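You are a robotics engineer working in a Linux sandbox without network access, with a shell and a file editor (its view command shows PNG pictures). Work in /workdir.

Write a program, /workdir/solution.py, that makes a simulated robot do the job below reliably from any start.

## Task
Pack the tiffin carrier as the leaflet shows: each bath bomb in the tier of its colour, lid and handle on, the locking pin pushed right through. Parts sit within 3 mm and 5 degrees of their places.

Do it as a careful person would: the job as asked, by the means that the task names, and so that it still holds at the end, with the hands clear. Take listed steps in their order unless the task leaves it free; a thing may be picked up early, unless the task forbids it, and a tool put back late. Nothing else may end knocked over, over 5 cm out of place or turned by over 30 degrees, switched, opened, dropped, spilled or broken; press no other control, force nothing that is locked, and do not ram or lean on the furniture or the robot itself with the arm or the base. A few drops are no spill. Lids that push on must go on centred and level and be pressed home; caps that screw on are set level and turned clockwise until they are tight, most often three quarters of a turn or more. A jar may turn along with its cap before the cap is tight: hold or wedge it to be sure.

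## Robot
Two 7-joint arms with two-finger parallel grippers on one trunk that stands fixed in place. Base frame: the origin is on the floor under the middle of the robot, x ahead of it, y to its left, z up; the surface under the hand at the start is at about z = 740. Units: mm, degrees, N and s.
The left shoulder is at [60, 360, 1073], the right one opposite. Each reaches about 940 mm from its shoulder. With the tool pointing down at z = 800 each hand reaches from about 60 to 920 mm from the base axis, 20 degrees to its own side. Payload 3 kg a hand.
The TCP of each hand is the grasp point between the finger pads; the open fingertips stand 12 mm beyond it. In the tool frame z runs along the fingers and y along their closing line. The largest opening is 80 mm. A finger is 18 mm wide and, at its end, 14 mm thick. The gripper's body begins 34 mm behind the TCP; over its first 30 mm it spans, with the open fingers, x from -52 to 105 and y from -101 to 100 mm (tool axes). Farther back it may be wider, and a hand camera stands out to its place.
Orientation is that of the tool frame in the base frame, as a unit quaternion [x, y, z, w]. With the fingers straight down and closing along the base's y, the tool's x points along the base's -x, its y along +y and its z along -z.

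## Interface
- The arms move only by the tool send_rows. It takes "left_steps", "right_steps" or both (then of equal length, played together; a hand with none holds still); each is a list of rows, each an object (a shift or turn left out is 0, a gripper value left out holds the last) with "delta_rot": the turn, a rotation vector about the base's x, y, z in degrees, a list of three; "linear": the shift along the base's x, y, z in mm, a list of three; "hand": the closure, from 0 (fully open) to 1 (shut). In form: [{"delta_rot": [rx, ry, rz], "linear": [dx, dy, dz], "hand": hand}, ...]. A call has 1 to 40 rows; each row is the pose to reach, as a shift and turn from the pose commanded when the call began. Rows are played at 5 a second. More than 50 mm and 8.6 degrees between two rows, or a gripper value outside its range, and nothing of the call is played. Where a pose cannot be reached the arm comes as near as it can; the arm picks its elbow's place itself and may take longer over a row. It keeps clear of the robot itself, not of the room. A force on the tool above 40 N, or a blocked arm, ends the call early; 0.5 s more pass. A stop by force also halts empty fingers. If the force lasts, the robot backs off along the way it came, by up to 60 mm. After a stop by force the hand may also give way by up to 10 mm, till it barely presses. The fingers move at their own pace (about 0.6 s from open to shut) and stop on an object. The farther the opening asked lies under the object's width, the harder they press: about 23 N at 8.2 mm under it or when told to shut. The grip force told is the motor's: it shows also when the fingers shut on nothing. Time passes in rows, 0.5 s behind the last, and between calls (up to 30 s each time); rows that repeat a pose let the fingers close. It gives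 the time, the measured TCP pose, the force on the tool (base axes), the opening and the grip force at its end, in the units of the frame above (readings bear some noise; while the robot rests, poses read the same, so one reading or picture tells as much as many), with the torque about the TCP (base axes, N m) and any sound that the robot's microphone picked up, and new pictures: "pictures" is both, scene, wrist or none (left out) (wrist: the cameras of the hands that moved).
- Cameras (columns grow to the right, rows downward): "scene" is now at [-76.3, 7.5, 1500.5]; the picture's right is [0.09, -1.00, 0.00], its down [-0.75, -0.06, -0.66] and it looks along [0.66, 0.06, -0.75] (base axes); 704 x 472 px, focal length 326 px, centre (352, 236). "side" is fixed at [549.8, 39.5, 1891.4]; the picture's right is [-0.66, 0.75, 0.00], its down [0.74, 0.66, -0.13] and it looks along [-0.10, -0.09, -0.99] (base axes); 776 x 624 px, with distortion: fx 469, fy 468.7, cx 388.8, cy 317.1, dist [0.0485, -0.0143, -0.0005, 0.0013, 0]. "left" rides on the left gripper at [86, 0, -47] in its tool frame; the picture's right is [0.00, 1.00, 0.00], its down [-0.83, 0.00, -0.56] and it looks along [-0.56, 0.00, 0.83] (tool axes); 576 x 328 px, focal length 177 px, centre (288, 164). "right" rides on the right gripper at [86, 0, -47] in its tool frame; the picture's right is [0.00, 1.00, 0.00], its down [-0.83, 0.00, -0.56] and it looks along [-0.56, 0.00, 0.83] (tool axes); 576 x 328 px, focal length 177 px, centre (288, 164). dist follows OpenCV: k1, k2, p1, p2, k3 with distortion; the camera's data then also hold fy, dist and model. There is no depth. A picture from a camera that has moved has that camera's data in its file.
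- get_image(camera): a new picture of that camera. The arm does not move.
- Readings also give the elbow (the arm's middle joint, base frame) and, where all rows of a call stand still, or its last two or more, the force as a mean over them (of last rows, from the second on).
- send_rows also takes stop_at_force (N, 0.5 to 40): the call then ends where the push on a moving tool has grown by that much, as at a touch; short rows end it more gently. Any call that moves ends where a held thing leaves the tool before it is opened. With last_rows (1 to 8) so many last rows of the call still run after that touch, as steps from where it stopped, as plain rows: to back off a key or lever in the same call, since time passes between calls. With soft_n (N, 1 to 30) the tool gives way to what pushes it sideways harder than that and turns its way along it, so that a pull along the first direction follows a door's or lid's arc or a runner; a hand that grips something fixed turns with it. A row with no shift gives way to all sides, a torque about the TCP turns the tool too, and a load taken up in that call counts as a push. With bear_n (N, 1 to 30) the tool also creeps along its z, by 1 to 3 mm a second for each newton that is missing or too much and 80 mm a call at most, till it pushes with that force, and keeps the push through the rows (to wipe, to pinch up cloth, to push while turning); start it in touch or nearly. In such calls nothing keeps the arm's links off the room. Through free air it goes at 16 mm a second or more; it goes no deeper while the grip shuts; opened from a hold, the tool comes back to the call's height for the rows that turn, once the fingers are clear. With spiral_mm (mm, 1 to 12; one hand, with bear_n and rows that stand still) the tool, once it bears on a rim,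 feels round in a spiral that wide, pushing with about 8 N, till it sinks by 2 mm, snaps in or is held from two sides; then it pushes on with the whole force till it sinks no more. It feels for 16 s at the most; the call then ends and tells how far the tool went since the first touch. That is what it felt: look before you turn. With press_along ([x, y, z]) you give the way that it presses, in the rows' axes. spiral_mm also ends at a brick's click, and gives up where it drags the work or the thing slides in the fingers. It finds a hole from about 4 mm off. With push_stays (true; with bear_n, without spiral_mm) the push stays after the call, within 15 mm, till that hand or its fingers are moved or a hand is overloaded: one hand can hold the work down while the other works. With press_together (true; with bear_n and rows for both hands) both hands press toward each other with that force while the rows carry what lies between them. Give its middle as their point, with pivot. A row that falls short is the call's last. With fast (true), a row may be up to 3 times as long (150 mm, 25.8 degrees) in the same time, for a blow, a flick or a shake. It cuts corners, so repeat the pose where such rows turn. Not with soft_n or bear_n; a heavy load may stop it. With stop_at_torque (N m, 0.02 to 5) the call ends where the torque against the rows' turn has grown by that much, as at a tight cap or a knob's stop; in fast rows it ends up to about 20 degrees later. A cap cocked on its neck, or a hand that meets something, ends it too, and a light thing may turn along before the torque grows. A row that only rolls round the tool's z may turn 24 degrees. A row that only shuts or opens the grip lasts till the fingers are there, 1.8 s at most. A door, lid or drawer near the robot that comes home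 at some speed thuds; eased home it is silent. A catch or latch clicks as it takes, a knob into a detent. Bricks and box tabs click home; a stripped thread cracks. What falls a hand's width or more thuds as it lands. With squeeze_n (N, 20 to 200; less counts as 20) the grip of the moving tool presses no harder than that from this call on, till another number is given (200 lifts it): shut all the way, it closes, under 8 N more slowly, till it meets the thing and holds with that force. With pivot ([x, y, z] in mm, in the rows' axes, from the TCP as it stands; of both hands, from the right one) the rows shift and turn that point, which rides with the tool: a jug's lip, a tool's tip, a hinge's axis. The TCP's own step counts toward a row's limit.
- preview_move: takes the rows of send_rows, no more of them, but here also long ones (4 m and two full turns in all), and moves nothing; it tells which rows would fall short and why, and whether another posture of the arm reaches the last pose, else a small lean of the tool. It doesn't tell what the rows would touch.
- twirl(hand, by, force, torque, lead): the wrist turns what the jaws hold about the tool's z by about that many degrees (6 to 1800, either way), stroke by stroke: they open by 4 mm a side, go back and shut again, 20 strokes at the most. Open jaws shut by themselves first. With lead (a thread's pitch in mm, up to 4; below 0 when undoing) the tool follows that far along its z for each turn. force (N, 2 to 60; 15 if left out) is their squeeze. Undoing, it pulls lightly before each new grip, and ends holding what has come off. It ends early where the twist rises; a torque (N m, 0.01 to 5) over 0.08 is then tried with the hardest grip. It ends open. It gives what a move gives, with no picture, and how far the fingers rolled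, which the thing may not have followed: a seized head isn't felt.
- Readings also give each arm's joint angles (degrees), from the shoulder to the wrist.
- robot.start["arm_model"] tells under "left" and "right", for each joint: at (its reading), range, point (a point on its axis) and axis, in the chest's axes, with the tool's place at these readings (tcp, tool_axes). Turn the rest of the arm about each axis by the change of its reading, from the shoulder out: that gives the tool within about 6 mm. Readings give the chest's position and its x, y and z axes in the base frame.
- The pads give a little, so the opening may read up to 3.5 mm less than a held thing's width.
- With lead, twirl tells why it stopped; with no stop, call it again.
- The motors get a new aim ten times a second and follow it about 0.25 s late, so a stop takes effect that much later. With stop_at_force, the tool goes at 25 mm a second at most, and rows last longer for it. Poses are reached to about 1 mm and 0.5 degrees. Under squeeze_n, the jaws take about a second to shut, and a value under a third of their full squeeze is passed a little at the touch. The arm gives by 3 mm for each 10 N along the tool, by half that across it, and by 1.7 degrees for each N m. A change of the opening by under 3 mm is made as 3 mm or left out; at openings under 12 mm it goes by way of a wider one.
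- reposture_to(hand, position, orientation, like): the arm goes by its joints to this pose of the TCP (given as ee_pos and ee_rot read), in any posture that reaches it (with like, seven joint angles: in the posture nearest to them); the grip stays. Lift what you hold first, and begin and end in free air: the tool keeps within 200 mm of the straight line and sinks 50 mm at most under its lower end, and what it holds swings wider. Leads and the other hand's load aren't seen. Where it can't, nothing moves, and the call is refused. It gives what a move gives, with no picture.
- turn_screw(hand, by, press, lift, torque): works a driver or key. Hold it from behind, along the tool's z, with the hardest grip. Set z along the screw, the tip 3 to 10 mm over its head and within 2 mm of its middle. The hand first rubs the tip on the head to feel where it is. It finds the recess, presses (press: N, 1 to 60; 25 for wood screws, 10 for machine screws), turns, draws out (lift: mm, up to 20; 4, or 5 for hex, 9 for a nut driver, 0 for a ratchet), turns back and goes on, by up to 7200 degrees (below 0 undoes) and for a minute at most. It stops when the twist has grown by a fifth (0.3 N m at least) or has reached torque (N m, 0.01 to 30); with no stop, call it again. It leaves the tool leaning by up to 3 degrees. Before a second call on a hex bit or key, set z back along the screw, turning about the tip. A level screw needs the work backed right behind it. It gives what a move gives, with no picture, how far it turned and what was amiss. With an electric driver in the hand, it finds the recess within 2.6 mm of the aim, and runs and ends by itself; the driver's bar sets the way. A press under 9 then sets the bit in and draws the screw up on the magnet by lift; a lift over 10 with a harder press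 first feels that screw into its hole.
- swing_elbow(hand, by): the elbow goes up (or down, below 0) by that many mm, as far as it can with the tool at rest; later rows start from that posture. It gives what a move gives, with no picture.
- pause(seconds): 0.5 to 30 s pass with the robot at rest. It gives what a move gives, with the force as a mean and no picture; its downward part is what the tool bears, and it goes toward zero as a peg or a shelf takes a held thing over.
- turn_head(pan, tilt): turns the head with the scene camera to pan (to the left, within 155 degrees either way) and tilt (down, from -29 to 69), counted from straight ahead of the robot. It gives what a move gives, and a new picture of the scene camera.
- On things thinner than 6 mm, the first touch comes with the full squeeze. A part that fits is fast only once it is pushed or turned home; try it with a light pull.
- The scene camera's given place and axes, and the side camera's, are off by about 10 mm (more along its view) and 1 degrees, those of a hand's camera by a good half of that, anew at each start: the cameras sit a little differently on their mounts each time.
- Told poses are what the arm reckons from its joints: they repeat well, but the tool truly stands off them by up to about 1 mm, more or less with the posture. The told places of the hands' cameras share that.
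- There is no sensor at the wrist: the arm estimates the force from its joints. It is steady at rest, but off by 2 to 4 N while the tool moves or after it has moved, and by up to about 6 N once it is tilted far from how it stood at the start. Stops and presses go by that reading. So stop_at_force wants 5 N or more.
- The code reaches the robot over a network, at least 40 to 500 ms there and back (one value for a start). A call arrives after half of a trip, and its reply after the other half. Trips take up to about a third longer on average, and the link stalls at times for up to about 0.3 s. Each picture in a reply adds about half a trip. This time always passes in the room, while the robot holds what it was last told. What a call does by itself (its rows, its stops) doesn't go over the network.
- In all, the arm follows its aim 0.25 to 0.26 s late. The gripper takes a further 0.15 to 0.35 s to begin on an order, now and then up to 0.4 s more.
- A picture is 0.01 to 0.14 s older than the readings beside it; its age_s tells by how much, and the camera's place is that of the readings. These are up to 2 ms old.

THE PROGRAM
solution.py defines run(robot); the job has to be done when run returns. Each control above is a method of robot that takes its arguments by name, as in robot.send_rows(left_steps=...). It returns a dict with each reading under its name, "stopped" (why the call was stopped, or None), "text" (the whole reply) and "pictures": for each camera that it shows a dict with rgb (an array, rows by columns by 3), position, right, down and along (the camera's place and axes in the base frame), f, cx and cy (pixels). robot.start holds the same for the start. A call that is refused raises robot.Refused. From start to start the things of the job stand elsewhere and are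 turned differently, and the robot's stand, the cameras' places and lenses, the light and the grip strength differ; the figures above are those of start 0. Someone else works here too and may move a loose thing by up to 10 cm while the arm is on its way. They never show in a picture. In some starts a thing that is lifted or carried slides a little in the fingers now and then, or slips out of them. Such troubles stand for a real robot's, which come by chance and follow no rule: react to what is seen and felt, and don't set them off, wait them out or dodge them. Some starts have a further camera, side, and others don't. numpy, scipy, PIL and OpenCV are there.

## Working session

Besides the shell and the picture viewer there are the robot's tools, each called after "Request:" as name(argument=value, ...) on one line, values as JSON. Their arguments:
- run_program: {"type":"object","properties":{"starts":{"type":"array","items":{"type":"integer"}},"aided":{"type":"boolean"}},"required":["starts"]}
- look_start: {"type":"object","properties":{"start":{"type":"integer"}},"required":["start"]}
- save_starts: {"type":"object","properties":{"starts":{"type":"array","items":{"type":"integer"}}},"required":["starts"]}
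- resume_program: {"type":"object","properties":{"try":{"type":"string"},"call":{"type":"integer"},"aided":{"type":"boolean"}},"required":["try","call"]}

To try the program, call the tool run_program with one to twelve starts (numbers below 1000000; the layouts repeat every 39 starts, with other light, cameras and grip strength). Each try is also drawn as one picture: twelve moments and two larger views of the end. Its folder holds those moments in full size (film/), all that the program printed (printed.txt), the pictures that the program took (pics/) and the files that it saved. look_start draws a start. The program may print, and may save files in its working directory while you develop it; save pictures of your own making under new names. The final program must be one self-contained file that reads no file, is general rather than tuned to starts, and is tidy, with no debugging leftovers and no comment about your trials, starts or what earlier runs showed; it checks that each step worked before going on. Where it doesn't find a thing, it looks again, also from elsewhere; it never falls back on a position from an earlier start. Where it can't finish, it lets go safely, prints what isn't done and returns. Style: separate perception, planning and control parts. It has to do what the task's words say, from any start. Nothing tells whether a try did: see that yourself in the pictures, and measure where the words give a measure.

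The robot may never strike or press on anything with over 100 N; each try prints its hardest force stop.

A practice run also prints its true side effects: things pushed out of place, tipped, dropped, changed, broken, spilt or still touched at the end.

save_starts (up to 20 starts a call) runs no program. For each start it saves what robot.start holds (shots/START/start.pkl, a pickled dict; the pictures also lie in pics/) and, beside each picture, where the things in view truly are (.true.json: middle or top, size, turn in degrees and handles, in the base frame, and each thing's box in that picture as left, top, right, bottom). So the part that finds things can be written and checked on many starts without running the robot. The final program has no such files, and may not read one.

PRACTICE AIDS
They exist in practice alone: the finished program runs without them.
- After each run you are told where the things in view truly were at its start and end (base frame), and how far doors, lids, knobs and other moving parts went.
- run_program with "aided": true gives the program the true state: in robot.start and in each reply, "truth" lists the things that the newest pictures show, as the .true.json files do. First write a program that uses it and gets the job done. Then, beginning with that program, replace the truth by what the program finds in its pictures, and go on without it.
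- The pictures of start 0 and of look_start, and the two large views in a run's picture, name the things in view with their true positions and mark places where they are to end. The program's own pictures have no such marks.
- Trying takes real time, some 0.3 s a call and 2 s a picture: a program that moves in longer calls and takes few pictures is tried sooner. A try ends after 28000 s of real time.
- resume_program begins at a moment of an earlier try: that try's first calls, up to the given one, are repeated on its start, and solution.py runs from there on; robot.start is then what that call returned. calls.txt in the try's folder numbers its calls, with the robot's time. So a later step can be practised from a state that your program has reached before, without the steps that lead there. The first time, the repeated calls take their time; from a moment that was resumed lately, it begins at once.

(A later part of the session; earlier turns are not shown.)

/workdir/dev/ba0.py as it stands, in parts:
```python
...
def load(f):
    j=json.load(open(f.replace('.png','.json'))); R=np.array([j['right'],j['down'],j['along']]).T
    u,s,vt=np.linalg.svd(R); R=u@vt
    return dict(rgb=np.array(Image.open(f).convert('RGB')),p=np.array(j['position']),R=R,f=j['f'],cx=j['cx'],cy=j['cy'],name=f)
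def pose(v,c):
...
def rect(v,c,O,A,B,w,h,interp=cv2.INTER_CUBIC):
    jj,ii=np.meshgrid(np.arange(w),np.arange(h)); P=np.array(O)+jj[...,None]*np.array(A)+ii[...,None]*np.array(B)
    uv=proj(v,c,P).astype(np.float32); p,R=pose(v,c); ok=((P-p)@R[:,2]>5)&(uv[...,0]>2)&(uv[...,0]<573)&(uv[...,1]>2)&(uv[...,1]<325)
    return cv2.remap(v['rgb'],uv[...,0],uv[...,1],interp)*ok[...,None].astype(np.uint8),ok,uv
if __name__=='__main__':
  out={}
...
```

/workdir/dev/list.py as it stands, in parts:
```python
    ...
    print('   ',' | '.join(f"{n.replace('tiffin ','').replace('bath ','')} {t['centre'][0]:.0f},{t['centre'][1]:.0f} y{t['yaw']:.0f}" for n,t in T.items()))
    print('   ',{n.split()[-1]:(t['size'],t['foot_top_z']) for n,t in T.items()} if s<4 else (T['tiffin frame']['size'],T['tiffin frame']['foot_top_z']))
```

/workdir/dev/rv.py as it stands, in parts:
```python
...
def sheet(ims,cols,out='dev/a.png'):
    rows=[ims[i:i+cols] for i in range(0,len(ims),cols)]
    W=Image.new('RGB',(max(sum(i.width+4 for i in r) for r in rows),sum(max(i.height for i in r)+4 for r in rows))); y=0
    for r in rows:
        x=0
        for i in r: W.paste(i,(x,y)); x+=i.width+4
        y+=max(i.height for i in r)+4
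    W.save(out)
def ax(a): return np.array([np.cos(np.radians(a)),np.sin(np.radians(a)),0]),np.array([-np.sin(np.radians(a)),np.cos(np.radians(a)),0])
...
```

View /workdir/dev/a.png

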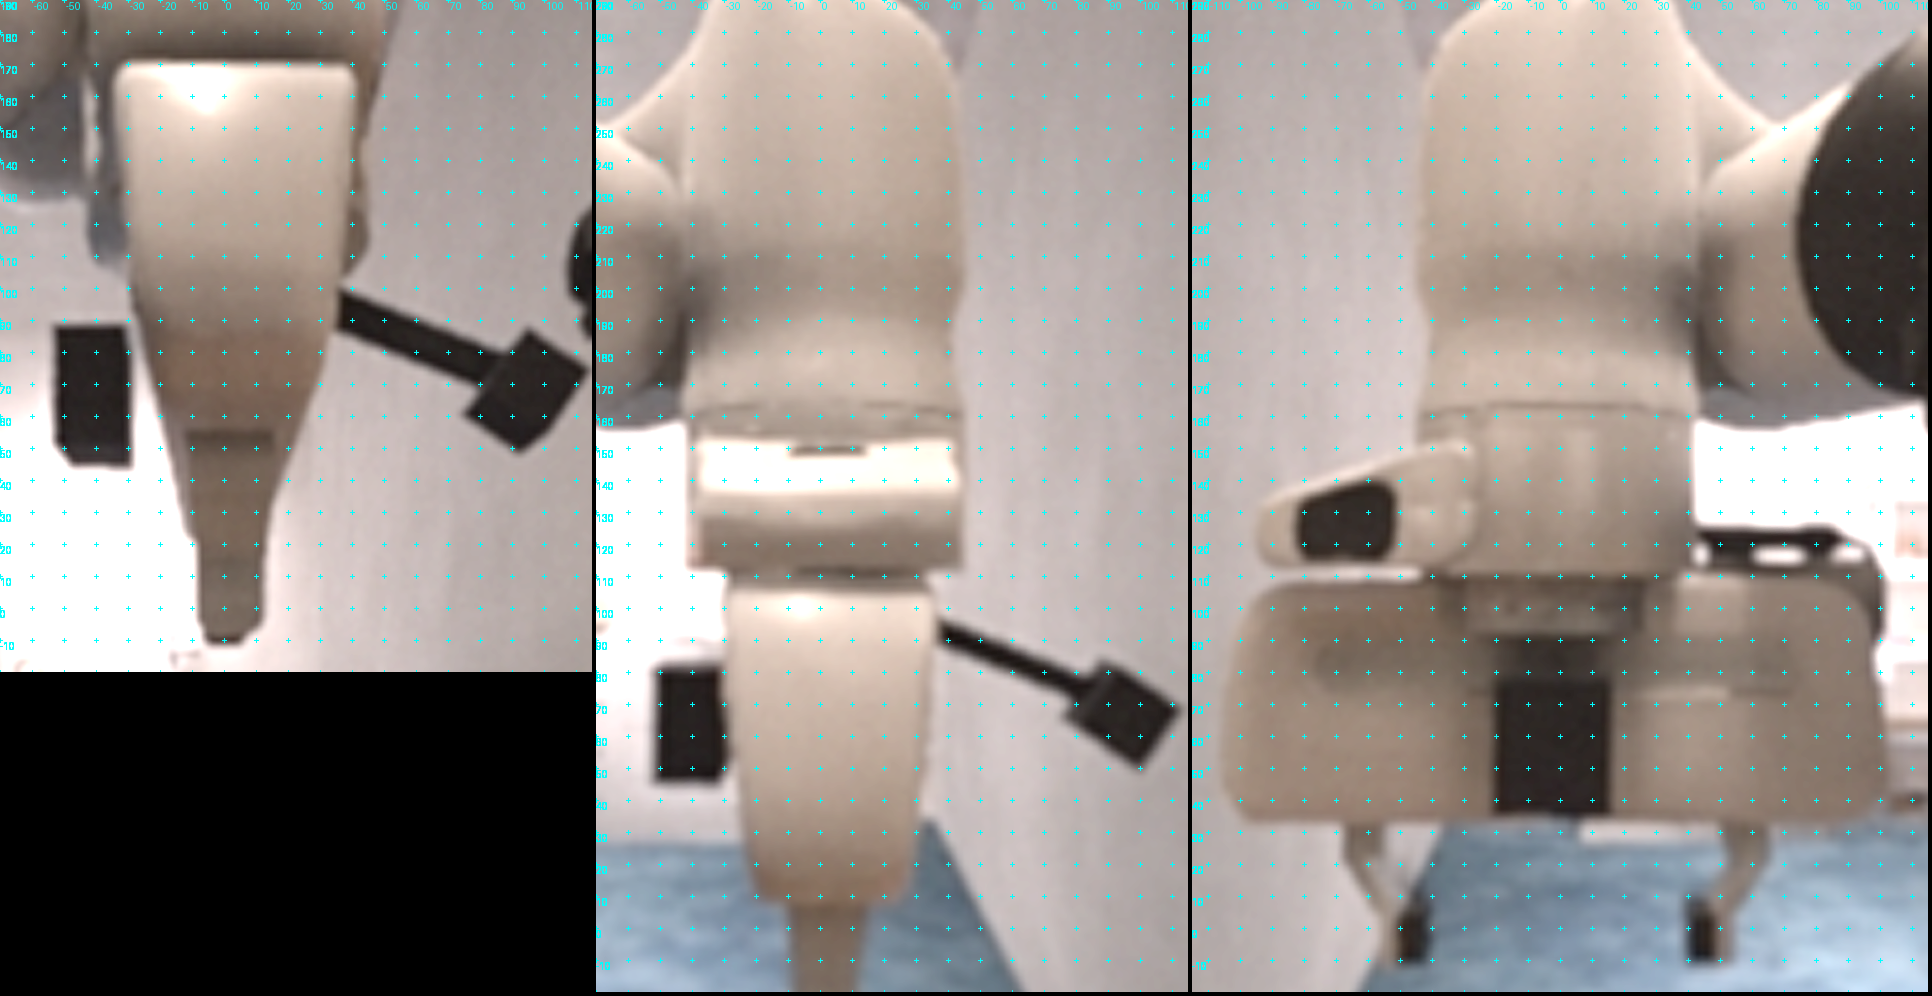

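```bash
cd /workdir; mkdir -p src; cat > src/a_geometry.py <<'E'
"""Packs a tiffin carrier with two arms and their hand cameras.

Sections: geometry, models of the parts, perception, planning, control, and the job itself.
Units are mm, degrees and N. A pose is a 4 x 4 matrix.
"""
import itertools
from functools import cached_property

import cv2
import numpy as np
from numpy.linalg import inv, norm
from scipy.spatial import ConvexHull
from scipy.spatial.transform import Rotation

# ======================================================================================
# Geometry
# ======================================================================================

X, Y, Z = np.eye(3)


def unit(v):
    v = np.asarray(v, float)
    return v / np.maximum(norm(v, axis=-1, keepdims=True), 1e-12)


def pose(position=(0, 0, 0), rotation=np.eye(3)):
    result = np.eye(4)
    result[:3, :3], result[:3, 3] = rotation, position
    return result


def shift(x=0.0, y=0.0, z=0.0):
    return pose((x, y, z))


def spin(axis, degrees=1.0):
    return pose(rotation=Rotation.from_rotvec(np.asarray(axis, float) * degrees, degrees=True).as_matrix())


def carry(frame, points):
    return np.asarray(points, float) @ frame[:3, :3].T + frame[:3, 3]


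def difference(target, source):
    """The shift and the rotation vector that lead from one pose to another, as six numbers."""
    turn = Rotation.from_matrix(target[:3, :3] @ source[:3, :3].T).as_rotvec(degrees=True)
    return np.r_[target[:3, 3] - source[:3, 3], turn]


def moved(source, step):
    return pose(source[:3, 3] + step[:3], spin(step[3:])[:3, :3] @ source[:3, :3])


def bearing(direction):
    return np.degrees(np.arctan2(direction[1], direction[0]))


def angle_between(a, b):
    return np.degrees(np.arccos(np.clip(unit(a) @ unit(b), -1, 1)))


def wrap(degrees, period=360.0):
    return (degrees + period / 2) % period - period / 2


def box(xs, ys, zs):
    return np.array(list(itertools.product(xs, ys, zs)), float)


def rod(start, end, radius, end_radius=None):
    """The corners of a cylinder or a cone's frustum."""
    start, end = np.array(start, float), np.array(end, float)
    along = unit(end - start)
    across = unit(np.cross(along, Y if abs(along[1]) < 0.9 else X))
    sides = 48 if radius > 15 else 20
    angles = np.arange(sides)[:, None] * 2 * np.pi / sides
    ring = (np.cos(angles) * across + np.sin(angles) * np.cross(along, across)) * (1 + 3.3 / sides ** 2)
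    return np.vstack([start + ring * radius, end + ring * (radius if end_radius is None else end_radius)])


class Solid:
    """A convex body of one material, from which a convex hollow may be taken away."""

    def __init__(self, material, corners, hollow=None):
        self.material = material
        self.hull = ConvexHull(corners)
        self.corners = self.hull.points
        self.planes = np.unique(self.hull.equations.round(5), axis=0)
        self.hollow = None if hollow is None else Solid(material, hollow)
        self.centre = (self.corners.min(0) + self.corners.max(0)) / 2
        self.radius = norm(self.corners - self.centre, axis=1).max()

    @cached_property
    def edges(self):
        """Each edge's two ends and the normals of its two faces."""
        hull, found = self.hull, []
        for face, neighbours in enumerate(hull.neighbors):
            for k, other in enumerate(neighbours):
                first, second = hull.equations[face, :3], hull.equations[other, :3]
                if other > face and first @ second < 0.9999:
                    found.append([*self.corners[np.delete(hull.simplices[face], k)], first, second])
        return np.array(found).transpose(1, 0, 2)

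    @cached_property
    def skin(self):
        """Points spread over the convex surface, and the normals there."""
        spacing = 3.0 if self.radius < 120 else 8.0
        points, normals = [], []
        for triangle, plane in zip(self.corners[self.hull.simplices], self.hull.equations):
            n = int(norm(triangle - np.roll(triangle, 1, 0), axis=1).max() / spacing) + 1
            i, j = np.triu_indices(n + 1)
            points.append(np.column_stack([i, j - i, n - j]) @ triangle / n)
            normals.append(np.tile(plane[:3], (len(i), 1)))
        points, normals = np.vstack(points), np.vstack(normals)
        _, first = np.unique(np.round(points / spacing), axis=0, return_index=True)
        return points[first], normals[first]

    @cached_property
    def surface(self):
        """Points spread over the real surface, the hollow's included."""
        points = np.vstack([self.skin[0], self.corners] + ([self.hollow.skin[0]] if self.hollow else []))
        return points[self.distance(points) < 0.05]

    def distance(self, points):
        """Signed distance to the surface; off the corners it is somewhat too small."""
        outer = (points @ self.planes[:, :3].T + self.planes[:, 3]).max(-1)
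        return outer if self.hollow is None else np.maximum(outer, -self.hollow.distance(points))

    def span(self, eye, rays):
        slope = rays @ self.planes[:, :3].T
        reach = -(self.planes[:, :3] @ eye + self.planes[:, 3]) / np.where(slope == 0, 1e-12, slope)
        return np.where(slope < 0, reach, -np.inf).max(1), np.where(slope < 0, np.inf, reach).min(1)

    def first_hit(self, eye, rays):
        """How far each unit ray from the eye runs before it meets the solid."""
        result = np.full(len(rays), np.inf)
        to_centre = self.centre - eye
        near = np.flatnonzero(to_centre @ to_centre - (rays @ to_centre) ** 2 < self.radius ** 2)
        if len(near):
            enter, leave = self.span(eye, rays[near])
            if self.hollow:
                hollow_enter, hollow_leave = self.hollow.span(eye, rays[near])
                enter = np.where((hollow_enter <= enter) & (enter < hollow_leave), hollow_leave, enter)
            result[near] = np.where((enter < leave) & (enter > 0), enter, np.inf)
        return result

    def outline(self, eye, focal):
        """Points on the contour as the eye sees it, about three pixels apart, with tangents and outward normals."""
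        start, end, first, second = self.edges
        sight = eye - start
        seen = ((sight * first).sum(1) > 0) != ((sight * second).sum(1) > 0)
        start, along, outward, sight = start[seen], (end - start)[seen], unit(first + second)[seen], sight[seen]
        pixels = norm(np.cross(along, unit(sight)), axis=1) * focal / norm(sight + along / -2, axis=1)
        counts = np.diff(np.round(np.cumsum(np.r_[0, np.minimum(pixels / 3, 60)]))).astype(int)
        edge = np.repeat(np.arange(len(counts)), counts)
        fraction = (np.arange(len(edge)) - (np.cumsum(counts) - counts)[edge] + 0.5) / counts[edge]
        return start[edge] + along[edge] * fraction[:, None], unit(along[edge]), outward[edge]


E
cat > dev/models_dev.py <<'E'
def tier_s(c,d):
    s=[Solid(c,rod((0,0,d['foot']),(0,0,d['H']),d['R']),rod((0,0,d['floor']),(0,0,60),d['Ri'])),Solid(c,rod((0,0,0),(0,0,d['foot']),d['Rf']))]
    for sx in(1,-1):
        for sy in(1,-1):
            g,t=d['gap'],d['lo']
            s.append(Solid('brass',np.vstack([box((42.6,d['L']),(g,t),(d['z0']+d['ch'],d['z1'])),box((42.6,d['L']),(t-0.4,t),(d['z0'],))])*[sx,sy,1]))
    return s
TIER=dict(H=38,R=44,foot=4,floor=4,Ri=40.5,Rf=39.5,gap=7.6,lo=10.8,L=54,z0=22,z1=34,ch=4)
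def frame_s(d):
    s=[Solid('brass',rod((0,0,0),(0,0,d['H']),d['R']),rod((0,0,3),(0,0,20),40.5))]
    for sx in(1,-1):
        s.append(Solid('brass',np.vstack([box((d['xi'],d['xo']),(-d['w'],d['w']),(0,d['sh'])),box((d['xi']+d['ti'],d['xo']-d['to']),(-d['wt'],d['wt']),(d['top'],))])*[sx,1,1]))
    return s
FRAME=dict(H=7,R=44,xi=46,xo=49.4,w=6.4,sh=182.5,top=188,wt=3.7,ti=0.2,to=0.2)
def handle_s(d):
    c=(d['xi']+d['xo'])/2; zg=d['zg']; rb=d['rb']
    s=[Solid('grip',rod((-d['Lg'],0,zg),(d['Lg'],0,zg),d['Rg']))]
    for sx in(1,-1):
        s.append(Solid('brass',box((d['xi'],d['xo']),(-d['w'],d['w']),(0,d['H']))*[sx,1,1]))
        path=[(c,0,d['H'])]+[(c-d['bx']+d['bx']*np.cos(a),0,zg-d['bz']+d['bz']*np.sin(a)) for a in np.radians([0,22.5,45,67.5,90])]+[(d['Lg']-1,0,zg)]
        for a,b in zip(path,path[1:]): s.append(Solid('brass',rod(a,b,rb)*[sx,1,1]))
    return s
HANDLE=dict(xi=42.5,xo=53,w=10.6,H=28,zg=68,Rg=8,Lg=27,rb=3,bx=16,bz=16)
def pin_s(d):
    return [Solid('red',rod((-d['Lh'],0,0),(0,0,0),d['Rh'])),Solid('steel',rod((0,0,0),(d['L']-d['Lt'],0,0),d['r'])),Solid('steel',rod((d['L']-d['Lt'],0,0),(d['L'],0,0),d['r'],d['rt']))]
PIN=dict(Lh=20,Rh=7,L=119,Lt=6,r=2.5,rt=1.3)
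def lid_s(d):
    return [Solid('white',np.vstack([rod((0,0,d['z0']),(0,0,d['z1']),d['R']),rod((0,0,d['z1']),(0,0,d['z2']),30,d['r2'])])),Solid('white',rod((0,0,0),(0,0,d['z0']),39.5)),Solid('brass',rod((0,0,d['z2']),(0,0,d['H']),d['Rk']))]
LID=dict(z0=4,z1=7,R=44,z2=15,r2=12,H=30,Rk=10)
def bomb_s(c,d): return [Solid(c,rod((0,0,0),(0,0,d['H']),d['R'],d['Rt']))]
BOMB=dict(H=22,R=24,Rt=23)
E
cat > src/c_perception.py <<'E'
# ======================================================================================
# Perception
# ======================================================================================

# Each material's hues, as (log red/green, log green/blue) less the table's own.
PALETTE = {
    "table": [(0.0, 0.0)],
    "green": [(-0.91, 0.13), (-0.68, 0.0)],
    "blue": [(-0.72, -0.66), (-0.55, -0.53)],
    "pink": [(0.5, -0.55), (0.25, -0.46)],
    "brass": [(-0.1, 0.46), (0.15, 0.5), (-0.05, 0.8)],
    "red": [(0.75, -0.45), (1.0, -0.4)],
    "grip": [(0.2, -0.12), (0.35, -0.1)],
    "white": [(-0.26, -0.23)],
    "wood": [(-0.03, 0.17)],
}
LOOKS_LIKE = {"yellow": "brass", "steel": "white", "paper": "white"}


def sample(image, pixels, border=0.0):
    """The image's values at pixel positions of any shape, interpolated."""
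    flat = pixels.reshape(-1, 2).astype(np.float32)
    width = 1024
    grid = np.zeros((-(-len(flat) // width) * width, 2), np.float32)
    grid[:len(flat)] = flat
    values = cv2.remap(image, grid.reshape(-1, width, 2), None, cv2.INTER_LINEAR, borderValue=(border,) * 3)
    return values.reshape((-1,) + image.shape[2:])[:len(flat)].reshape(pixels.shape[:-1] + image.shape[2:])


class Eye:
    """What is known of one hand's camera: how it really sits on its mount, and how it shows the table's colour."""

    def __init__(self):
        self.correction = np.eye(4)
        self.table_hues = []


class View:
    """One picture of a hand's camera, with the state of both hands at that moment."""

    def __init__(self, picture, eye, hand, tools, openings):
        axes = np.column_stack([picture["right"], picture["down"], picture["along"]])
        self.told = pose(picture["position"], Rotation.from_matrix(axes).as_matrix())
        self.focal, self.middle = picture["f"], np.array([picture["cx"], picture["cy"]]) - 0.5
        self.rgb = np.asarray(picture["rgb"], np.float32)
        self.eye, self.hand, self.tools, self.openings = eye, hand, tools, openings
        self.maps = {}
        logs = np.log(cv2.GaussianBlur(self.rgb, (0, 0), 0.7) + 4)
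        self.hue = logs[..., :2] - logs[..., 1:]
        if len(eye.table_hues) < 6:
            brown = self.hue[(np.abs(self.hue - (0.36, 0.32)) < 0.22).all(-1)]
            if len(brown) > 0.15 * self.hue[..., 0].size:
                eye.table_hues.append(np.median(brown, 0))

    @property
    def camera(self):
        return self.told @ self.eye.correction

    def place(self, thing):
        """The thing's pose in the base frame at the moment of this picture."""
        return thing.pose if thing.holder is None else self.tools[thing.holder] @ thing.pose

    def project(self, points):
        local = carry(inv(self.camera), points)
        pixels = local[..., :2] / np.maximum(local[..., 2:], 1.0) * self.focal + self.middle
        return np.where(local[..., 2:] > 10, pixels, -1e3)

    def rays(self, pixels):
        flat = np.column_stack([(pixels - self.middle) / self.focal, np.ones(len(pixels))])
        return unit(flat @ self.camera[:3, :3].T)

    @cached_property
    def open_sight(self):
        """1 where the picture isn't covered by the camera's own hand."""
        mask = np.ones(self.rgb.shape[:2], np.float32)
        for solid in fingers(self.openings[self.hand]):
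            outline = cv2.convexHull(self.project(carry(self.tools[self.hand], solid.corners)).astype(np.int32))
            cv2.fillConvexPoly(mask, outline, 0.0)
        mask[-HAND_ROWS:] = 0
        return cv2.erode(mask, np.ones((5, 5)), borderValue=0)

    @cached_property
    def palette_gaps(self):
        hue = self.hue - np.median(self.eye.table_hues or [(0.3, 0.32)], 0).astype(np.float32)
        red, blue = cv2.split(hue)
        return {name: np.minimum.reduce([cv2.magnitude(red - a, blue - b) for a, b in hues])
                for name, hues in PALETTE.items()}

    def material(self, name):
        """How much each pixel looks like the material, from 0 to 1."""
        name = LOOKS_LIKE.get(name, name)
        if name not in self.maps:
            ignored = {name, *CONFUSED_WITH.get(name, ())}
            rival = np.minimum.reduce([gap for other, gap in self.palette_gaps.items() if other not in ignored])
            self.maps[name] = np.clip(0.5 + (rival - self.palette_gaps[name]) / 0.2, 0, 1).astype(np.float32)
        return self.maps[name]

    def trace(self, pixels, things):
        """The range and the material of what the models put at each pixel."""
        rays, eye = self.rays(pixels), self.camera[:3, 3]
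        ranges, materials = np.full(len(rays), np.inf), np.full(len(rays), "", "U8")
        bodies = [(thing.solids, self.place(thing)) for thing in things]
        bodies += [(hand_solids(self.openings[hand]), tool) for hand, tool in self.tools.items() if hand != self.hand]
        for solids, frame in bodies:
            local_eye, local_rays = carry(inv(frame), eye), rays @ frame[:3, :3]
            for solid in solids:
                hits = solid.first_hit(local_eye, local_rays)
                materials[hits < ranges] = LOOKS_LIKE.get(solid.material, solid.material)
                ranges = np.minimum(ranges, hits)
        return ranges, materials


CONFUSED_WITH = {"pink": ("red",), "brass": ("wood",)}


class Contour:
    """The stretches of a thing's outline that one view should show against some other material."""

    def __init__(self, view, thing, others):
        self.view, self.thing = view, thing
        frame, camera = view.place(thing), view.camera
        pieces = [solid.outline(carry(inv(frame), camera[:3, 3]), view.focal) for solid in thing.solids]
        local, tangents, outward = (np.vstack(part) for part in zip(*pieces))
        materials = np.repeat([LOOKS_LIKE.get(s.material, s.material) for s in thing.solids], [len(p[0]) for p in pieces])
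        points = carry(frame, local)
        pixels = view.project(points)
        along = unit(view.project(carry(frame, local + 0.1 * tangents)) - pixels)
        normals = along[:, ::-1] * (1, -1)
        normals *= np.sign(((view.project(carry(frame, local + 0.1 * outward)) - pixels) * normals).sum(1))[:, None]
        keep = np.flatnonzero(sample(view.open_sight, pixels) > 0.99) if len(pixels) else []
        if len(keep):
            own_range = norm(points[keep] - camera[:3, 3], axis=1)
            probes = np.vstack([pixels[keep] + reach * normals[keep] for reach in (-0.4, 1.0, 2.5)])
            ranges, seen = (v.reshape(3, -1) for v in view.trace(probes, [thing, *others]))
            in_front = ranges < own_range - 4
            visible = (seen[0] == materials[keep]) & ~(in_front[0] & in_front[1])
            keep = keep[visible & (seen[1:] != materials[keep]).all(0) & ~in_front[1:].any(0)]
        self.local, self.normals, self.materials = local[keep], normals[keep], materials[keep]

    def __len__(self):
        return len(self.local)

    def contrast(self, pixels, reach):
        """How much more the inner side of each outline point looks like its material than the outer side."""
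        result = np.zeros(pixels.shape[:-1], np.float32)
        for name in np.unique(self.materials):
            mine, image = self.materials == name, self.view.material(name)
            at, step = pixels[..., mine, :], self.normals[mine] * reach
            result[..., mine] = sample(image, at - step) - sample(image, at + step)
        return result

    def measure(self, reach):
        """Looks across the outline for the picture's edge. Gives its offset in pixels, and a weight."""
        pixels = self.view.project(carry(self.view.place(self.thing), self.local))
        steps = np.arange(-reach - 1.5, reach + 1.6, 0.5)
        line = pixels[:, None] + steps[:, None] * self.normals[:, None]
        sideways = self.normals[:, None, ::-1] * (1, -1)
        colours = sum(sample(self.view.rgb, line + k * sideways) for k in (-1, 0, 1)) / 3
        slopes = (colours[:, 4:] + colours[:, 3:-1] - colours[:, 1:-3] - colours[:, :-4]) / 2
        slopes /= colours.mean(1, keepdims=True) + 12
        shade = slopes.mean(-1)
        strength = np.sqrt(((slopes - shade[..., None]) ** 2).sum(-1) + (0.5 * shade) ** 2)
        likeness = self.contrast(line[:, 2:-2].transpose(1, 0, 2), 1.5).T
        left, peak, right = strength[:, :-2], strength[:, 1:-1], strength[:, 2:]
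        weights = (peak >= left) * (peak > right) * np.clip(peak / 0.08, 0, 1) * np.clip(likeness[:, 1:-1] * 2, 0, 1)
        best = (weights * np.sqrt(peak) / (1 + (steps[3:-3] / reach) ** 2)).argmax(1)
        left, peak, right, weights = (v[np.arange(len(best)), best] for v in (left, peak, right, weights))
        fine = np.clip(0.25 * (right - left) / np.maximum(2 * peak - left - right, 1e-6), -0.25, 0.25)
        return steps[3:-3][best] + fine, weights

    def gradients(self):
        """The outline points in the base frame, and the pixels that each moves outward per mm along the base's axes."""
        camera = self.view.camera
        points = carry(self.view.place(self.thing), self.local)
        local = carry(inv(camera), points)
        depth_part = -(self.normals * local[:, :2]).sum(1) / local[:, 2]
        return points, (np.column_stack([self.normals, depth_part]) * self.view.focal / local[:, 2:]) @ camera[:3, :3].T


def levers(points, gradients, frame, origin):
    """Pixels per mm and per degree of a motion about the origin, in the axes of the frame."""
    turning = np.radians(np.cross(points - origin, gradients))
    return np.hstack([gradients @ frame[:3, :3], turning @ frame[:3, :3]])


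E
cat > src/b_models.py <<'E'
HAND_ROWS = 16
def fingers(opening):
    corners = np.vstack([box((-10.5, 10.5), (0, 26.5), (-36, -24)), box((-9.5, 9.5), (-0.5, 15), (-5, 12.5))]) + Y * opening / 2
    return [Solid("hand", corners * (1, side, 1)) for side in (1, -1)]
def hand_solids(opening): return fingers(opening)
E
cat > dev/dimfit.py <<'E'
import sys,glob,json,pickle; sys.path.insert(0,'dev')
for f in ['src/a_geometry.py','src/b_models.py','src/c_perception.py','dev/models_dev.py']: exec(open(f).read())
from PIL import Image
np.set_printoptions(suppress=True,linewidth=200,precision=2)
MOUNT=pose((85.8,0,-47.7),np.array([[0,1,0],[-0.8263,0,-0.5632],[-0.5632,0,0.8263]]).T)
EY={'left':Eye(),'right':Eye()}
EY['left'].correction=moved(np.eye(4),np.array([-4.9,1.26,-7.0,-.34,-.26,.54])); EY['right'].correction=moved(np.eye(4),np.array([3.06,3.82,-6.5,-.27,-.39,.37]))
def LV(f):
    j=json.load(open(f.replace('.png','.json'))); j['rgb']=np.array(Image.open(f).convert('RGB')); h='left' if 'left' in f else 'right'
    v=View(j,EY[h],h,{},{h:80}); v.tools[h]=v.told@inv(MOUNT); v.name=f; return v
class Th:
    def __init__(s,name,fn,d,p,yaw): s.name,s.fn,s.d=name,fn,d; s.pose=pose(p)@spin(Z,yaw); s.holder=None; s.solids=fn(d)
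def overlay(v,things,sc=3,pad=12,gain=1.5):
    cs=[Contour(v,t,[o for o in ALL if o is not t]) for t in things]; cs=[c for c in cs if len(c)]
    im=cv2.resize(np.clip(v.rgb*gain,0,255).astype(np.uint8),None,fx=sc,fy=sc,interpolation=cv2.INTER_CUBIC); A=[]
    for c in cs:
        px=v.project(carry(v.place(c.thing),c.local)); o,w=c.measure(2); A.append(px)
        for p,oo,ww in zip(px,o,w): cv2.circle(im,tuple(((p+.5)*sc-.5).round().astype(int)),1,(0,255,255) if ww>.3 and abs(oo)<.8 else (255,0,0),-1)
    A=np.vstack(A); a=np.maximum((A.min(0)-pad)*sc,0).astype(int); b=((A.max(0)+pad)*sc).astype(int)
    return Image.fromarray(im[a[1]:b[1],a[0]:b[0]]).rotate(180)
R3='runs/003_start0/pics/%03d_%s.png'; R4='runs/004_start0/pics/%03d_%s.png'
VL=[LV(R4%(i,'left')) for i in(3,4,6,7,9,10,12,16,25)]+[LV(R3%(i,'left')) for i in(7,9,11,13,14)]
VF=[LV(R4%(i,'left')) for i in(36,37,38,40,41)]
VR=[LV(R4%(i,'right')) for i in(49,51,52,53,55,56,58)]+[LV(R3%(i,'right')) for i in(17,18,21,24,25)]
T={t['name']:t for t in json.load(open('shots/0/pics/000_scene.true.json'))['things']}
def at(n,z=740): return (*T[n]['centre'][:2],z),T[n]['yaw']
ALL=[]
for c in('green','yellow','pink','blue'):
    ALL.append(Th(c+' tier',lambda d,c=c:tier_s(c,d),TIER,*at(c+' tier'))); ALL.append(Th(c+' bomb',lambda d,c=c:bomb_s(c,d),BOMB,*at(c+' bath bomb')))
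ALL+=[Th('frame',frame_s,FRAME,*at('tiffin frame')),Th('lid',lid_s,LID,*at('tiffin lid')),Th('handle',handle_s,HANDLE,*at('tiffin handle',748)),Th('pin',pin_s,PIN,(561.4,-215.6,762.5),101)]
N={t.name:t for t in ALL}
def joint(pairs,dims,its=6,free_cam=True,vsig=0.3):
    """pairs: (view,thing). unknown: things(6), cams(6), per-view pose error(6), dims"""
    things=list({id(t):t for v,t in pairs}.values()); views=list({id(v):v for v,t in pairs}.values())
    for v in views:
        if not hasattr(v,'told0'): v.told0=v.told.copy()
    for it in range(its):
        reach=[4,3,2,2,1.5][min(it,4)]; idx={}; n=0
        for k in things+list(EY.values())+views: idx[id(k)]=n; n+=6
        for d,k in dims: idx[(id(d),k)]=n; n+=1
        JJ=[];rr=[];ww=[]; alt={}
        for t in things:
            for d,k in dims:
                if d is t.d: d[k]+=.05; alt[id(t),k]=t.fn(d); d[k]-=.05
        for v,t in pairs:
            c=Contour(v,t,[o for o in ALL if o is not t])
            if len(c)<5: continue
            o,w=c.measure(reach); P,g=c.gradients(); J=np.zeros((len(c),n)); cam=v.camera
            J[:,idx[id(t)]:][:,:6]=levers(P,g,np.eye(4),t.pose[:3,3])
            J[:,idx[id(v.eye)]:][:,:6]=-levers(P,g,v.told,cam[:3,3]); J[:,idx[id(v)]:][:,:6]=-levers(P,g,np.eye(4),v.told[:3,3])
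            # dims: displacement of each point = that of nearest edge
            best=np.full(len(c),1e9); who=np.zeros((len(c),3),int); fr=np.zeros(len(c))
            for si,s in enumerate(t.solids):
                a,b=s.edges[:2]; u=np.clip(((c.local[:,None]-a)*(b-a)).sum(-1)/((b-a)**2).sum(-1),0,1); dd=norm(c.local[:,None]-a-u[...,None]*(b-a),axis=-1); e=dd.argmin(1); m=dd.min(1)<best; best[m]=dd.min(1)[m]
                ia=norm(a[:,None]-s.corners,axis=-1).argmin(1); ib=norm(b[:,None]-s.corners,axis=-1).argmin(1)
                who[m]=np.column_stack([np.full(len(c),si),ia[e],ib[e]])[m]; fr[m]=u[np.arange(len(c)),e][m]
            for d,k in dims:
                if d is t.d:
                    D=[(s2.corners-s.corners)/.05 for s,s2 in zip(t.solids,alt[id(t),k])]
                    dp=np.array([D[s][a]*(1-f)+D[s][b]*f for (s,a,b),f in zip(who,fr)]); J[:,idx[(id(d),k)]]=((dp@t.pose[:3,:3].T)*g).sum(1)
            JJ.append(J);rr.append(o);ww.append(w)
        J=np.vstack(JJ);r=np.concatenate(rr);w=np.concatenate(ww); pr=np.zeros(n); e0=np.zeros(n)
        for t in things:
            i=idx[id(t)]; fl=t.name in('pin','handle'); pr[i:i+6]=1/np.array([3,3,1 if t.name=='pin' else .05,.5 if fl else .02,.5 if fl else .02,3])**2
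        for e in EY.values(): i=idx[id(e)]; pr[i:i+6]=1/np.array([3,3,3,.3,.3,.3])**2*(1 if free_cam else 1e6)
        for v in views: i=idx[id(v)]; pr[i:i+6]=1/np.array([vsig]*3+[vsig*.15]*3)**2; e0[i:i+6]=difference(v.told,v.told0)
        for d,k in dims: pr[idx[(id(d),k)]]=1/.7**2
        x=np.zeros(n)
        for k in range(5):
            W=w/(1+((r-J@x)/(reach/4))**2)/.6**2; H=J.T@(J*W[:,None])+np.diag(pr); x=np.linalg.solve(H,J.T@(W*r)-pr*e0)
        for t in things: t.pose=moved(t.pose,x[idx[id(t)]:][:6])
        for e in EY.values(): e.correction=moved(e.correction,x[idx[id(e)]:][:6])
        for v in views: v.told=moved(v.told,x[idx[id(v)]:][:6])
        for d,k in dims: d[k]=round(d[k]+x[idx[(id(d),k)]],2)
        for t in ALL: t.solids=t.fn(t.d)
        print(it,len(r),(w>.3).mean().round(2),np.median(abs((r-J@x)[w>.3])).round(3))
    for h,e in EY.items(): print(h,difference(e.correction,np.eye(4)))
    for t in things: print(t.name,t.pose[:3,3],round(bearing(t.pose[:,0]),1),end=' | ')
    print(); print('view errs',np.std([difference(v.told,v.told0) for v in views],0))
    for d in (TIER,FRAME,HANDLE,PIN,LID,BOMB): print({k:float(v) for k,v in d.items()})
if __name__=='__main__':
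    from rv import sheet
    pairs=[(v,t) for v in VL+VR for t in ALL if norm(t.pose[:3,3]-v.camera[:3,3])<330 and not(v in VL[8:9] and t.name=='yellow tier')]+[(v,N['frame']) for v in VF]
    joint(pairs,[],3)
    dims=[(TIER,k) for k in 'H R foot gap lo L z0 z1'.split()]+[(FRAME,k) for k in 'H R xi xo w sh top wt'.split()]+[(HANDLE,k) for k in 'xi xo w H zg Rg Lg rb bx bz'.split()]+[(PIN,k) for k in 'Lh Rh L r'.split()]+[(LID,k) for k in 'z0 z1 R z2 H Rk'.split()]+[(BOMB,k) for k in BOMB]
    joint(pairs,dims,7)
    sheet([overlay(VL[9],[N['yellow tier'],N['pink tier']]),overlay(VL[12],[N['frame']]),overlay(VR[8],[N['handle'],N['pin']]),overlay(VR[10],[N['lid']]),overlay(VR[11],[N['yellow bomb']]),overlay(VF[1],[N['frame']],2)],3)
E
time python3 dev/dimfit.py
```

```text
0 7622 0.9 0.359
1 7668 0.9 0.34
2 7655 0.88 0.305
left [-4.23  1.3  -5.5  -0.13 -0.38  0.67]
right [ 2.57  3.53 -4.39 -0.31 -0.34  0.43]
yellow tier [525.59 248.9  740.12] -100.1 | blue tier [539.63 417.3  740.18] -142.3 | pink tier [652.07 246.83 739.99] 175.4 | green tier [723.49 438.46 739.92] -61.4 | frame [645.31  47.62 740.09] 86.4 | green bomb [449.95  -8.75 740.06] -7.3 | blue bomb [531.49 -39.22 739.98] -115.6 | handle [ 593.48 -155.17  747.84] -79.1 | yellow bomb [ 452.58 -192.05  739.89] 162.0 | pink bomb [386.06 -89.85 739.93] -135.3 | pin [ 561.23 -215.33  762.1 ] 101.0 | lid [ 536.22 -354.56  740.14] 96.8 | 
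view errs [0.28 0.27 0.31 0.04 0.02 0.03]
{'H': 38.0, 'R': 44.0, 'foot': 4.0, 'floor': 4.0, 'Ri': 40.5, 'Rf': 39.5, 'gap': 7.6, 'lo': 10.8, 'L': 54.0, 'z0': 22.0, 'z1': 34.0, 'ch': 4.0}
{'H': 7.0, 'R': 44.0, 'xi': 46.0, 'xo': 49.4, 'w': 6.4, 'sh': 182.5, 'top': 188.0, 'wt': 3.7, 'ti': 0.2, 'to': 0.2}
{'xi': 42.5, 'xo': 53.0, 'w': 10.6, 'H': 28.0, 'zg': 68.0, 'Rg': 8.0, 'Lg': 27.0, 'rb': 3.0, 'bx': 16.0, 'bz': 16.0}
{'Lh': 20.0, 'Rh': 7.0, 'L': 119.0, 'Lt': 6.0, 'r': 2.5, 'rt': 1.3}
{'z0': 4.0, 'z1': 7.0, 'R': 44.0, 'z2': 15.0, 'r2': 12.0, 'H': 30.0, 'Rk': 10.0}
{'H': 22.0, 'R': 24.0, 'Rt': 23.0}
0 7631 0.92 0.23
1 7642 0.91 0.215
2 7625 0.9 0.196
3 7636 0.9 0.192
4 7643 0.88 0.18
5 7608 0.87 0.18
6 7619 0.87 0.181
left [-4.74  0.98 -6.23 -0.22 -0.32  0.75]
right [ 2.47  3.08 -3.74 -0.33 -0.32  0.42]
yellow tier [525.34 248.67 739.94] -100.2 | blue tier [539.63 417.58 740.3 ] -142.3 | pink tier [652.25 246.52 740.  ] 175.2 | green tier [724.22 438.74 739.9 ] -61.2 | frame [644.92  47.32 740.3 ] 86.1 | green bomb [449.65  -8.5  740.16] -7.0 | blue bomb [531.53 -39.02 740.12] -113.8 | handle [ 593.24 -155.33  747.72] -79.0 | yellow bomb [ 452.36 -192.28  739.93] 166.7 | pink bomb [385.71 -89.54 739.93] -135.6 | pin [ 561.24 -216.23  762.09] 101.0 | lid [ 536.3  -354.33  740.19] 96.9 | 
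view errs [0.22 0.22 0.21 0.03 0.02 0.02]
{'H': 38.46, 'R': 44.18, 'foot': 4.25, 'floor': 4.0, 'Ri': 40.5, 'Rf': 39.5, 'gap': 7.92, 'lo': 11.2, 'L': 53.8, 'z0': 22.9, 'z1': 34.26, 'ch': 4.0}
{'H': 9.79, 'R': 44.2, 'xi': 45.78, 'xo': 49.21, 'w': 6.74, 'sh': 181.14, 'top': 187.53, 'wt': 3.83, 'ti': 0.2, 'to': 0.2}
{'xi': 42.02, 'xo': 52.91, 'w': 10.4, 'H': 27.13, 'zg': 67.3, 'Rg': 7.68, 'Lg': 27.5, 'rb': 2.81, 'bx': 15.49, 'bz': 15.59}
{'Lh': 18.46, 'Rh': 6.77, 'L': 118.88, 'Lt': 6.0, 'r': 1.56, 'rt': 1.3}
{'z0': 6.69, 'z1': 6.75, 'R': 44.09, 'z2': 13.22, 'r2': 12.0, 'H': 26.86, 'Rk': 10.09}
{'H': 20.1, 'R': 25.01, 'Rt': 23.59}
real	0m29.597s
user	0m25.847s
sys	0m1.382s
```

View /workdir/dev/a.png

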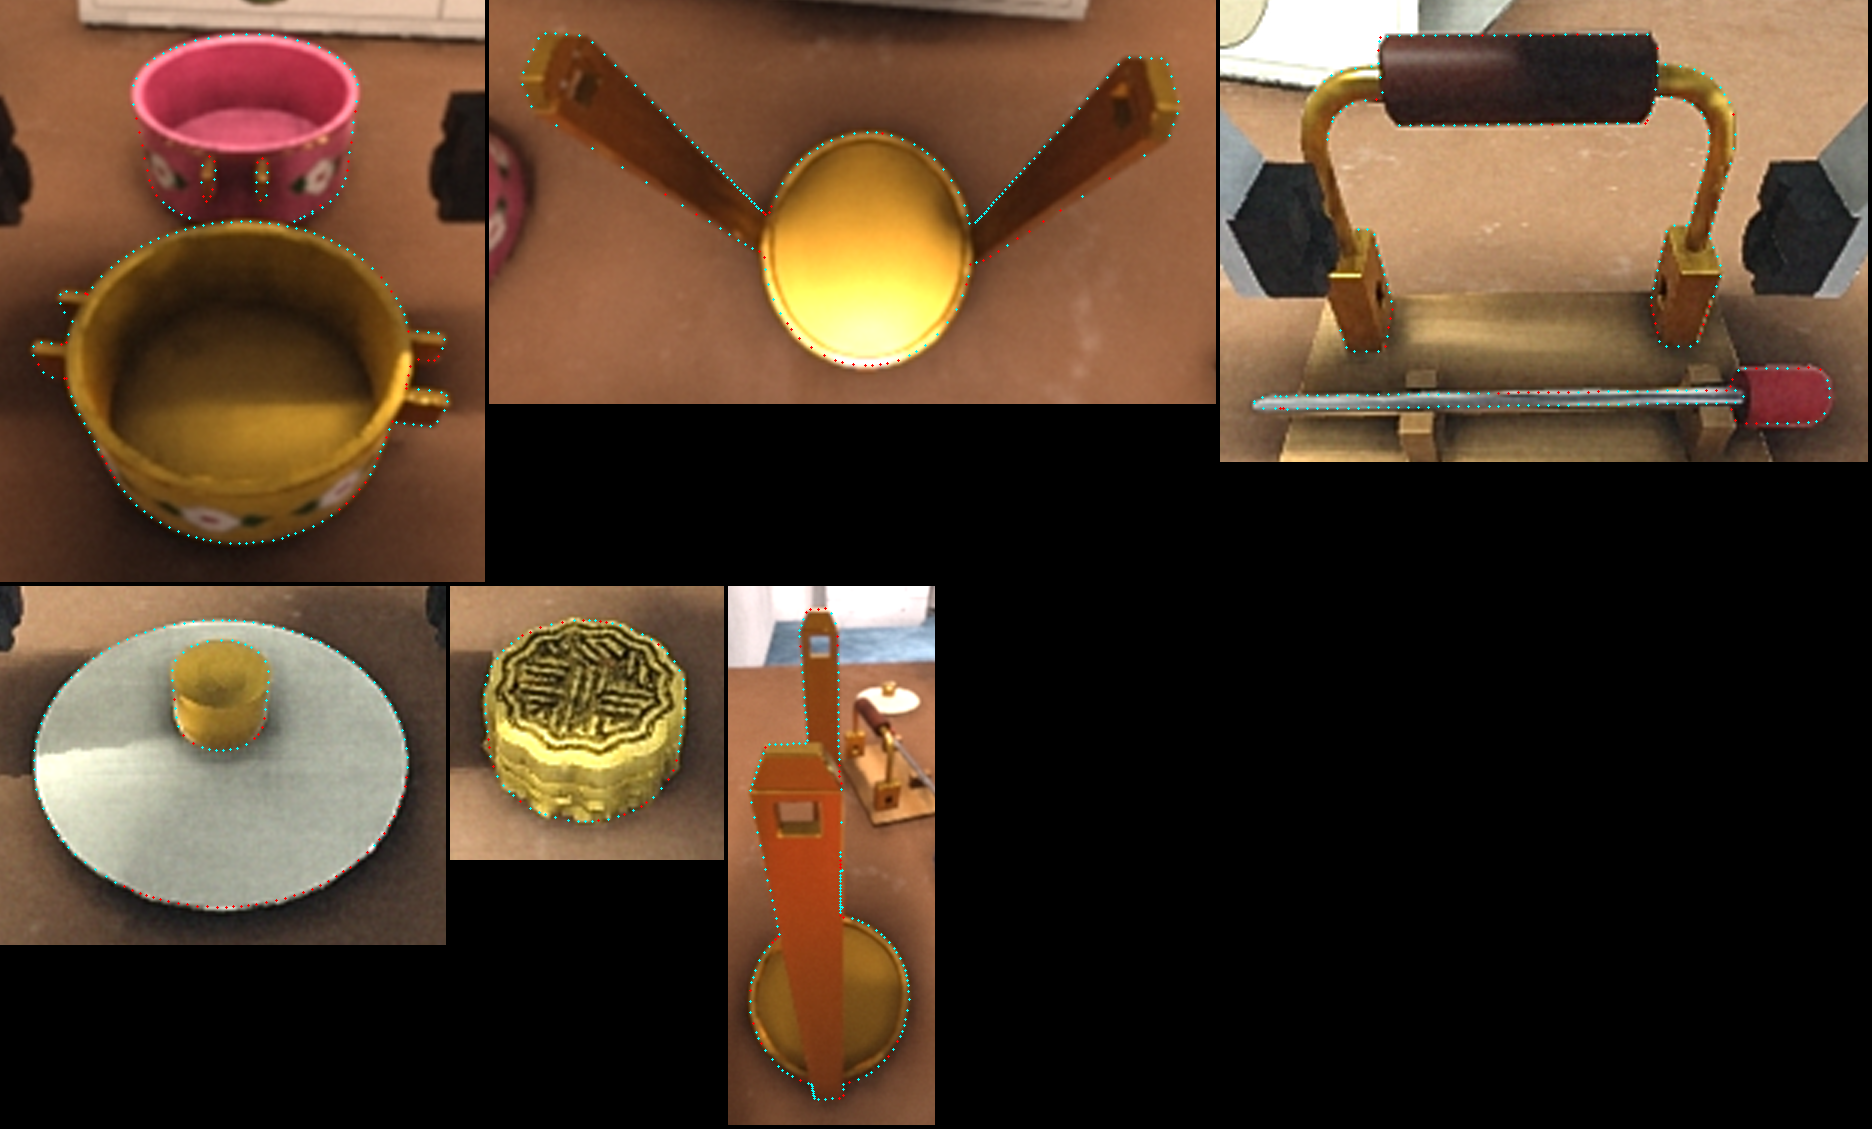

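```bash
cd /workdir; sed -i "s/^CAL=.*/CAL={'left':np.array([-4.74,.98,-6.23,-.22,-.32,.75]),'right':np.array([2.6,3.3,-4.3,-.33,-.33,.42])}/" dev/rv.py; python3 - <<'E'
import sys; sys.path.insert(0,'dev')
from rv import *
P='runs/004_start0/pics/'; Q='runs/003_start0/pics/'
ims=[grid(P+'078_right.png',[536.3,-354.4,740],[0,-1,0],Z,(-50,50),(-5,35),7,1.5)]
ims+=[grid(P+'083_right.png',[452.4,-192.2,740],[0,-1,0],Z,(-30,30),(-5,30),7,1.8)]
ims+=[grid(P+'031_left.png',[535,240,784],[0,-1,0],Z,(-55,55),(-48,15),5,1.8)]
X,Y=ax(-79); H=np.array([574,-159,740.])
ims+=[grid(Q+'018_right.png',H+8*Z,X,Y,(-85,85),(-45,45),4.5,1.3,10),grid(P+'062_right.png',H+65*X,Y,Z,(-45,45),(-5,40),7,2.5),grid(Q+'021_right.png',H+22*Z,Y,-X,(-45,45),(-85,85),3,1.3,10)]
ims+=[grid(P+'071_right.png',[536,-106,762],ax(-75)[0],Z,(-75,-35),(-10,10),12,1.5),grid(P+'070_right.png',[536,-106,762],ax(-75)[0],Z,(25,75),(-14,14),10,2)]
sheet(ims,3)
E
```

```text
(no output)
```

View /workdir/dev/a.png

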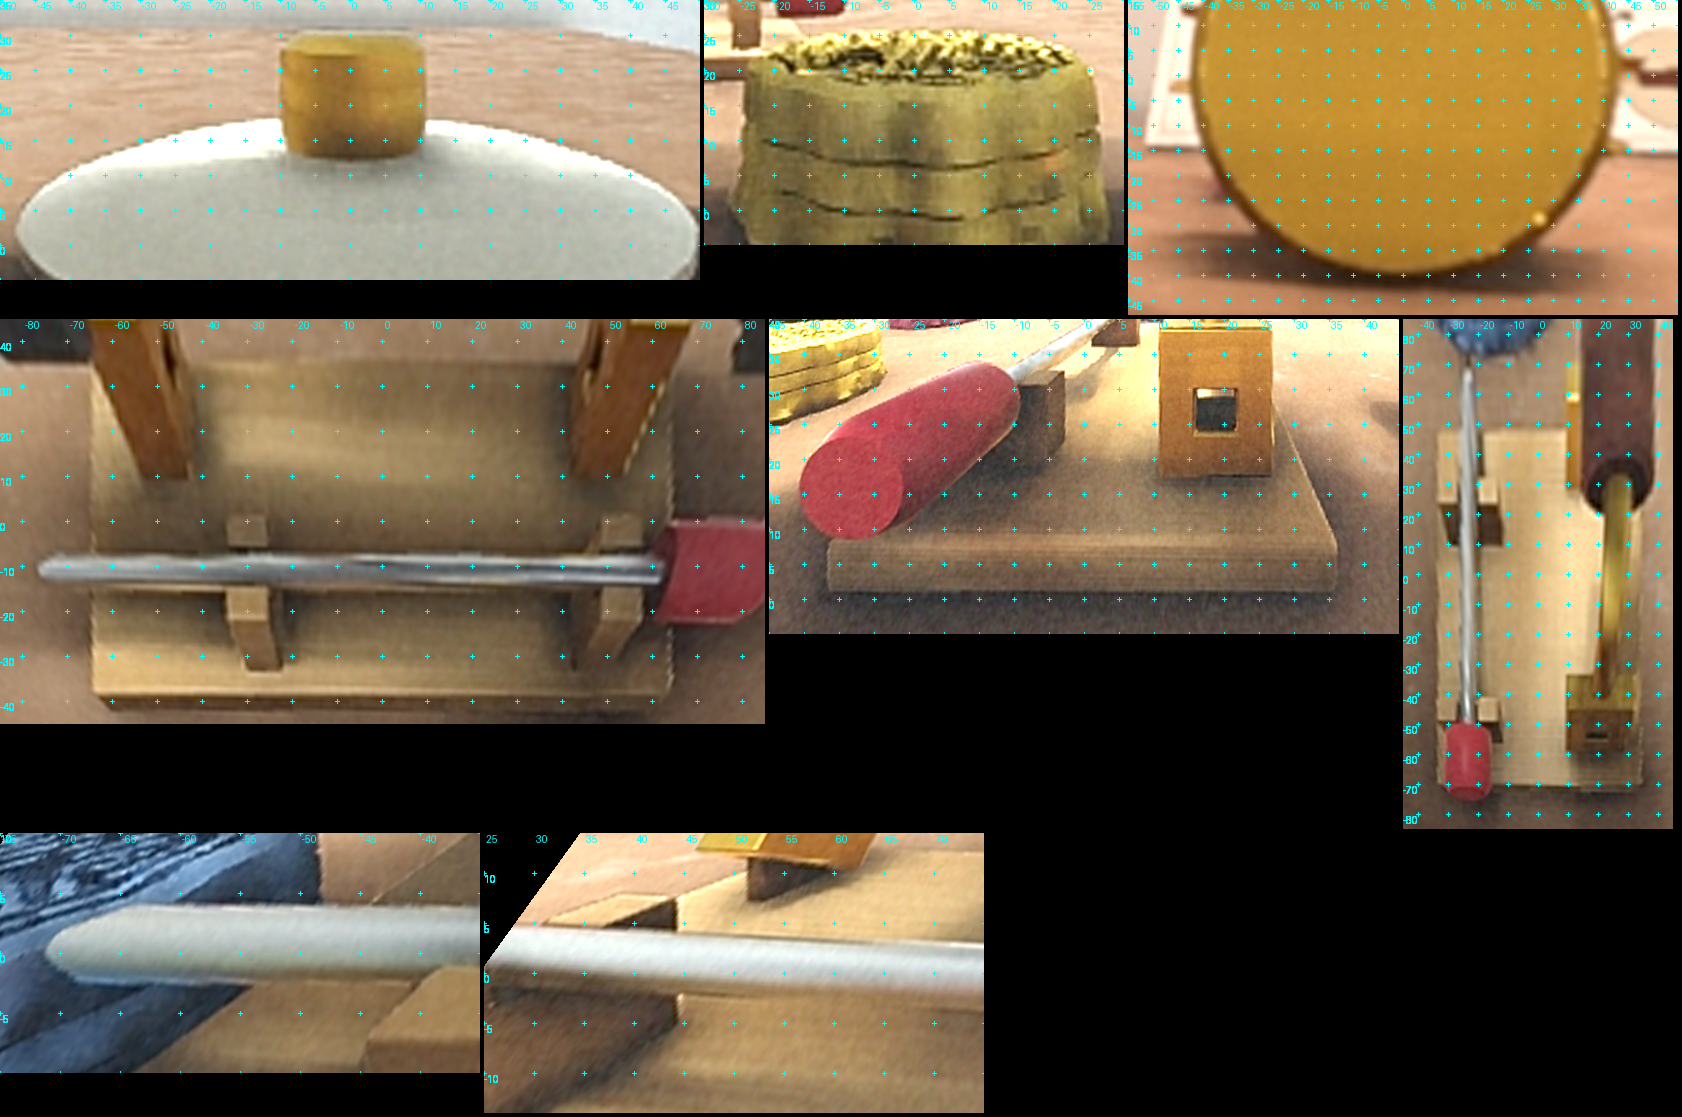

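```bash
cd /workdir; python3 - <<'E'
import sys; sys.path.insert(0,'dev')
from rv import *
X,Y=ax(-97); lam=np.radians(25); O=np.array([869,126,740.])-96.5*Y; U=Y*np.sin(lam)+Z*np.cos(lam)
ims=[grid('runs/004_start0/pics/043_left.png',O,X,U,(-230,230),(-15,315),1.9,1.2,20),grid('runs/003_start0/pics/002_left.png',O,X,U,(-230,230),(-15,315),1.9,1.2,20)]
sm=[]
for s in range(39):
    T={}
    for f in glob.glob(f'shots/{s}/pics/*.true.json'):
        for t in json.load(open(f))['things']: T[t['name']]=t
    v=load(f'shots/{s}/pics/000_scene.png')
    if 'leaflet' in T: c,y=T['leaflet']['centre'],T['leaflet']['yaw']
    else: c,y=[1000,100,0],-90
    X,Y=ax(y); O=np.array([c[0],c[1],740.])-96.5*Y; U=Y*np.sin(lam)+Z*np.cos(lam)
    im,_,_=rect(v,np.zeros(6),O-230*X+300*U,X*2.6,-U*2.6,175,120); sm.append(Image.fromarray(im))
sheet(sm,10,'dev/b.png'); sheet(ims+[Image.open('dev/b.png')],2)
E
```

```text
(no output)
```

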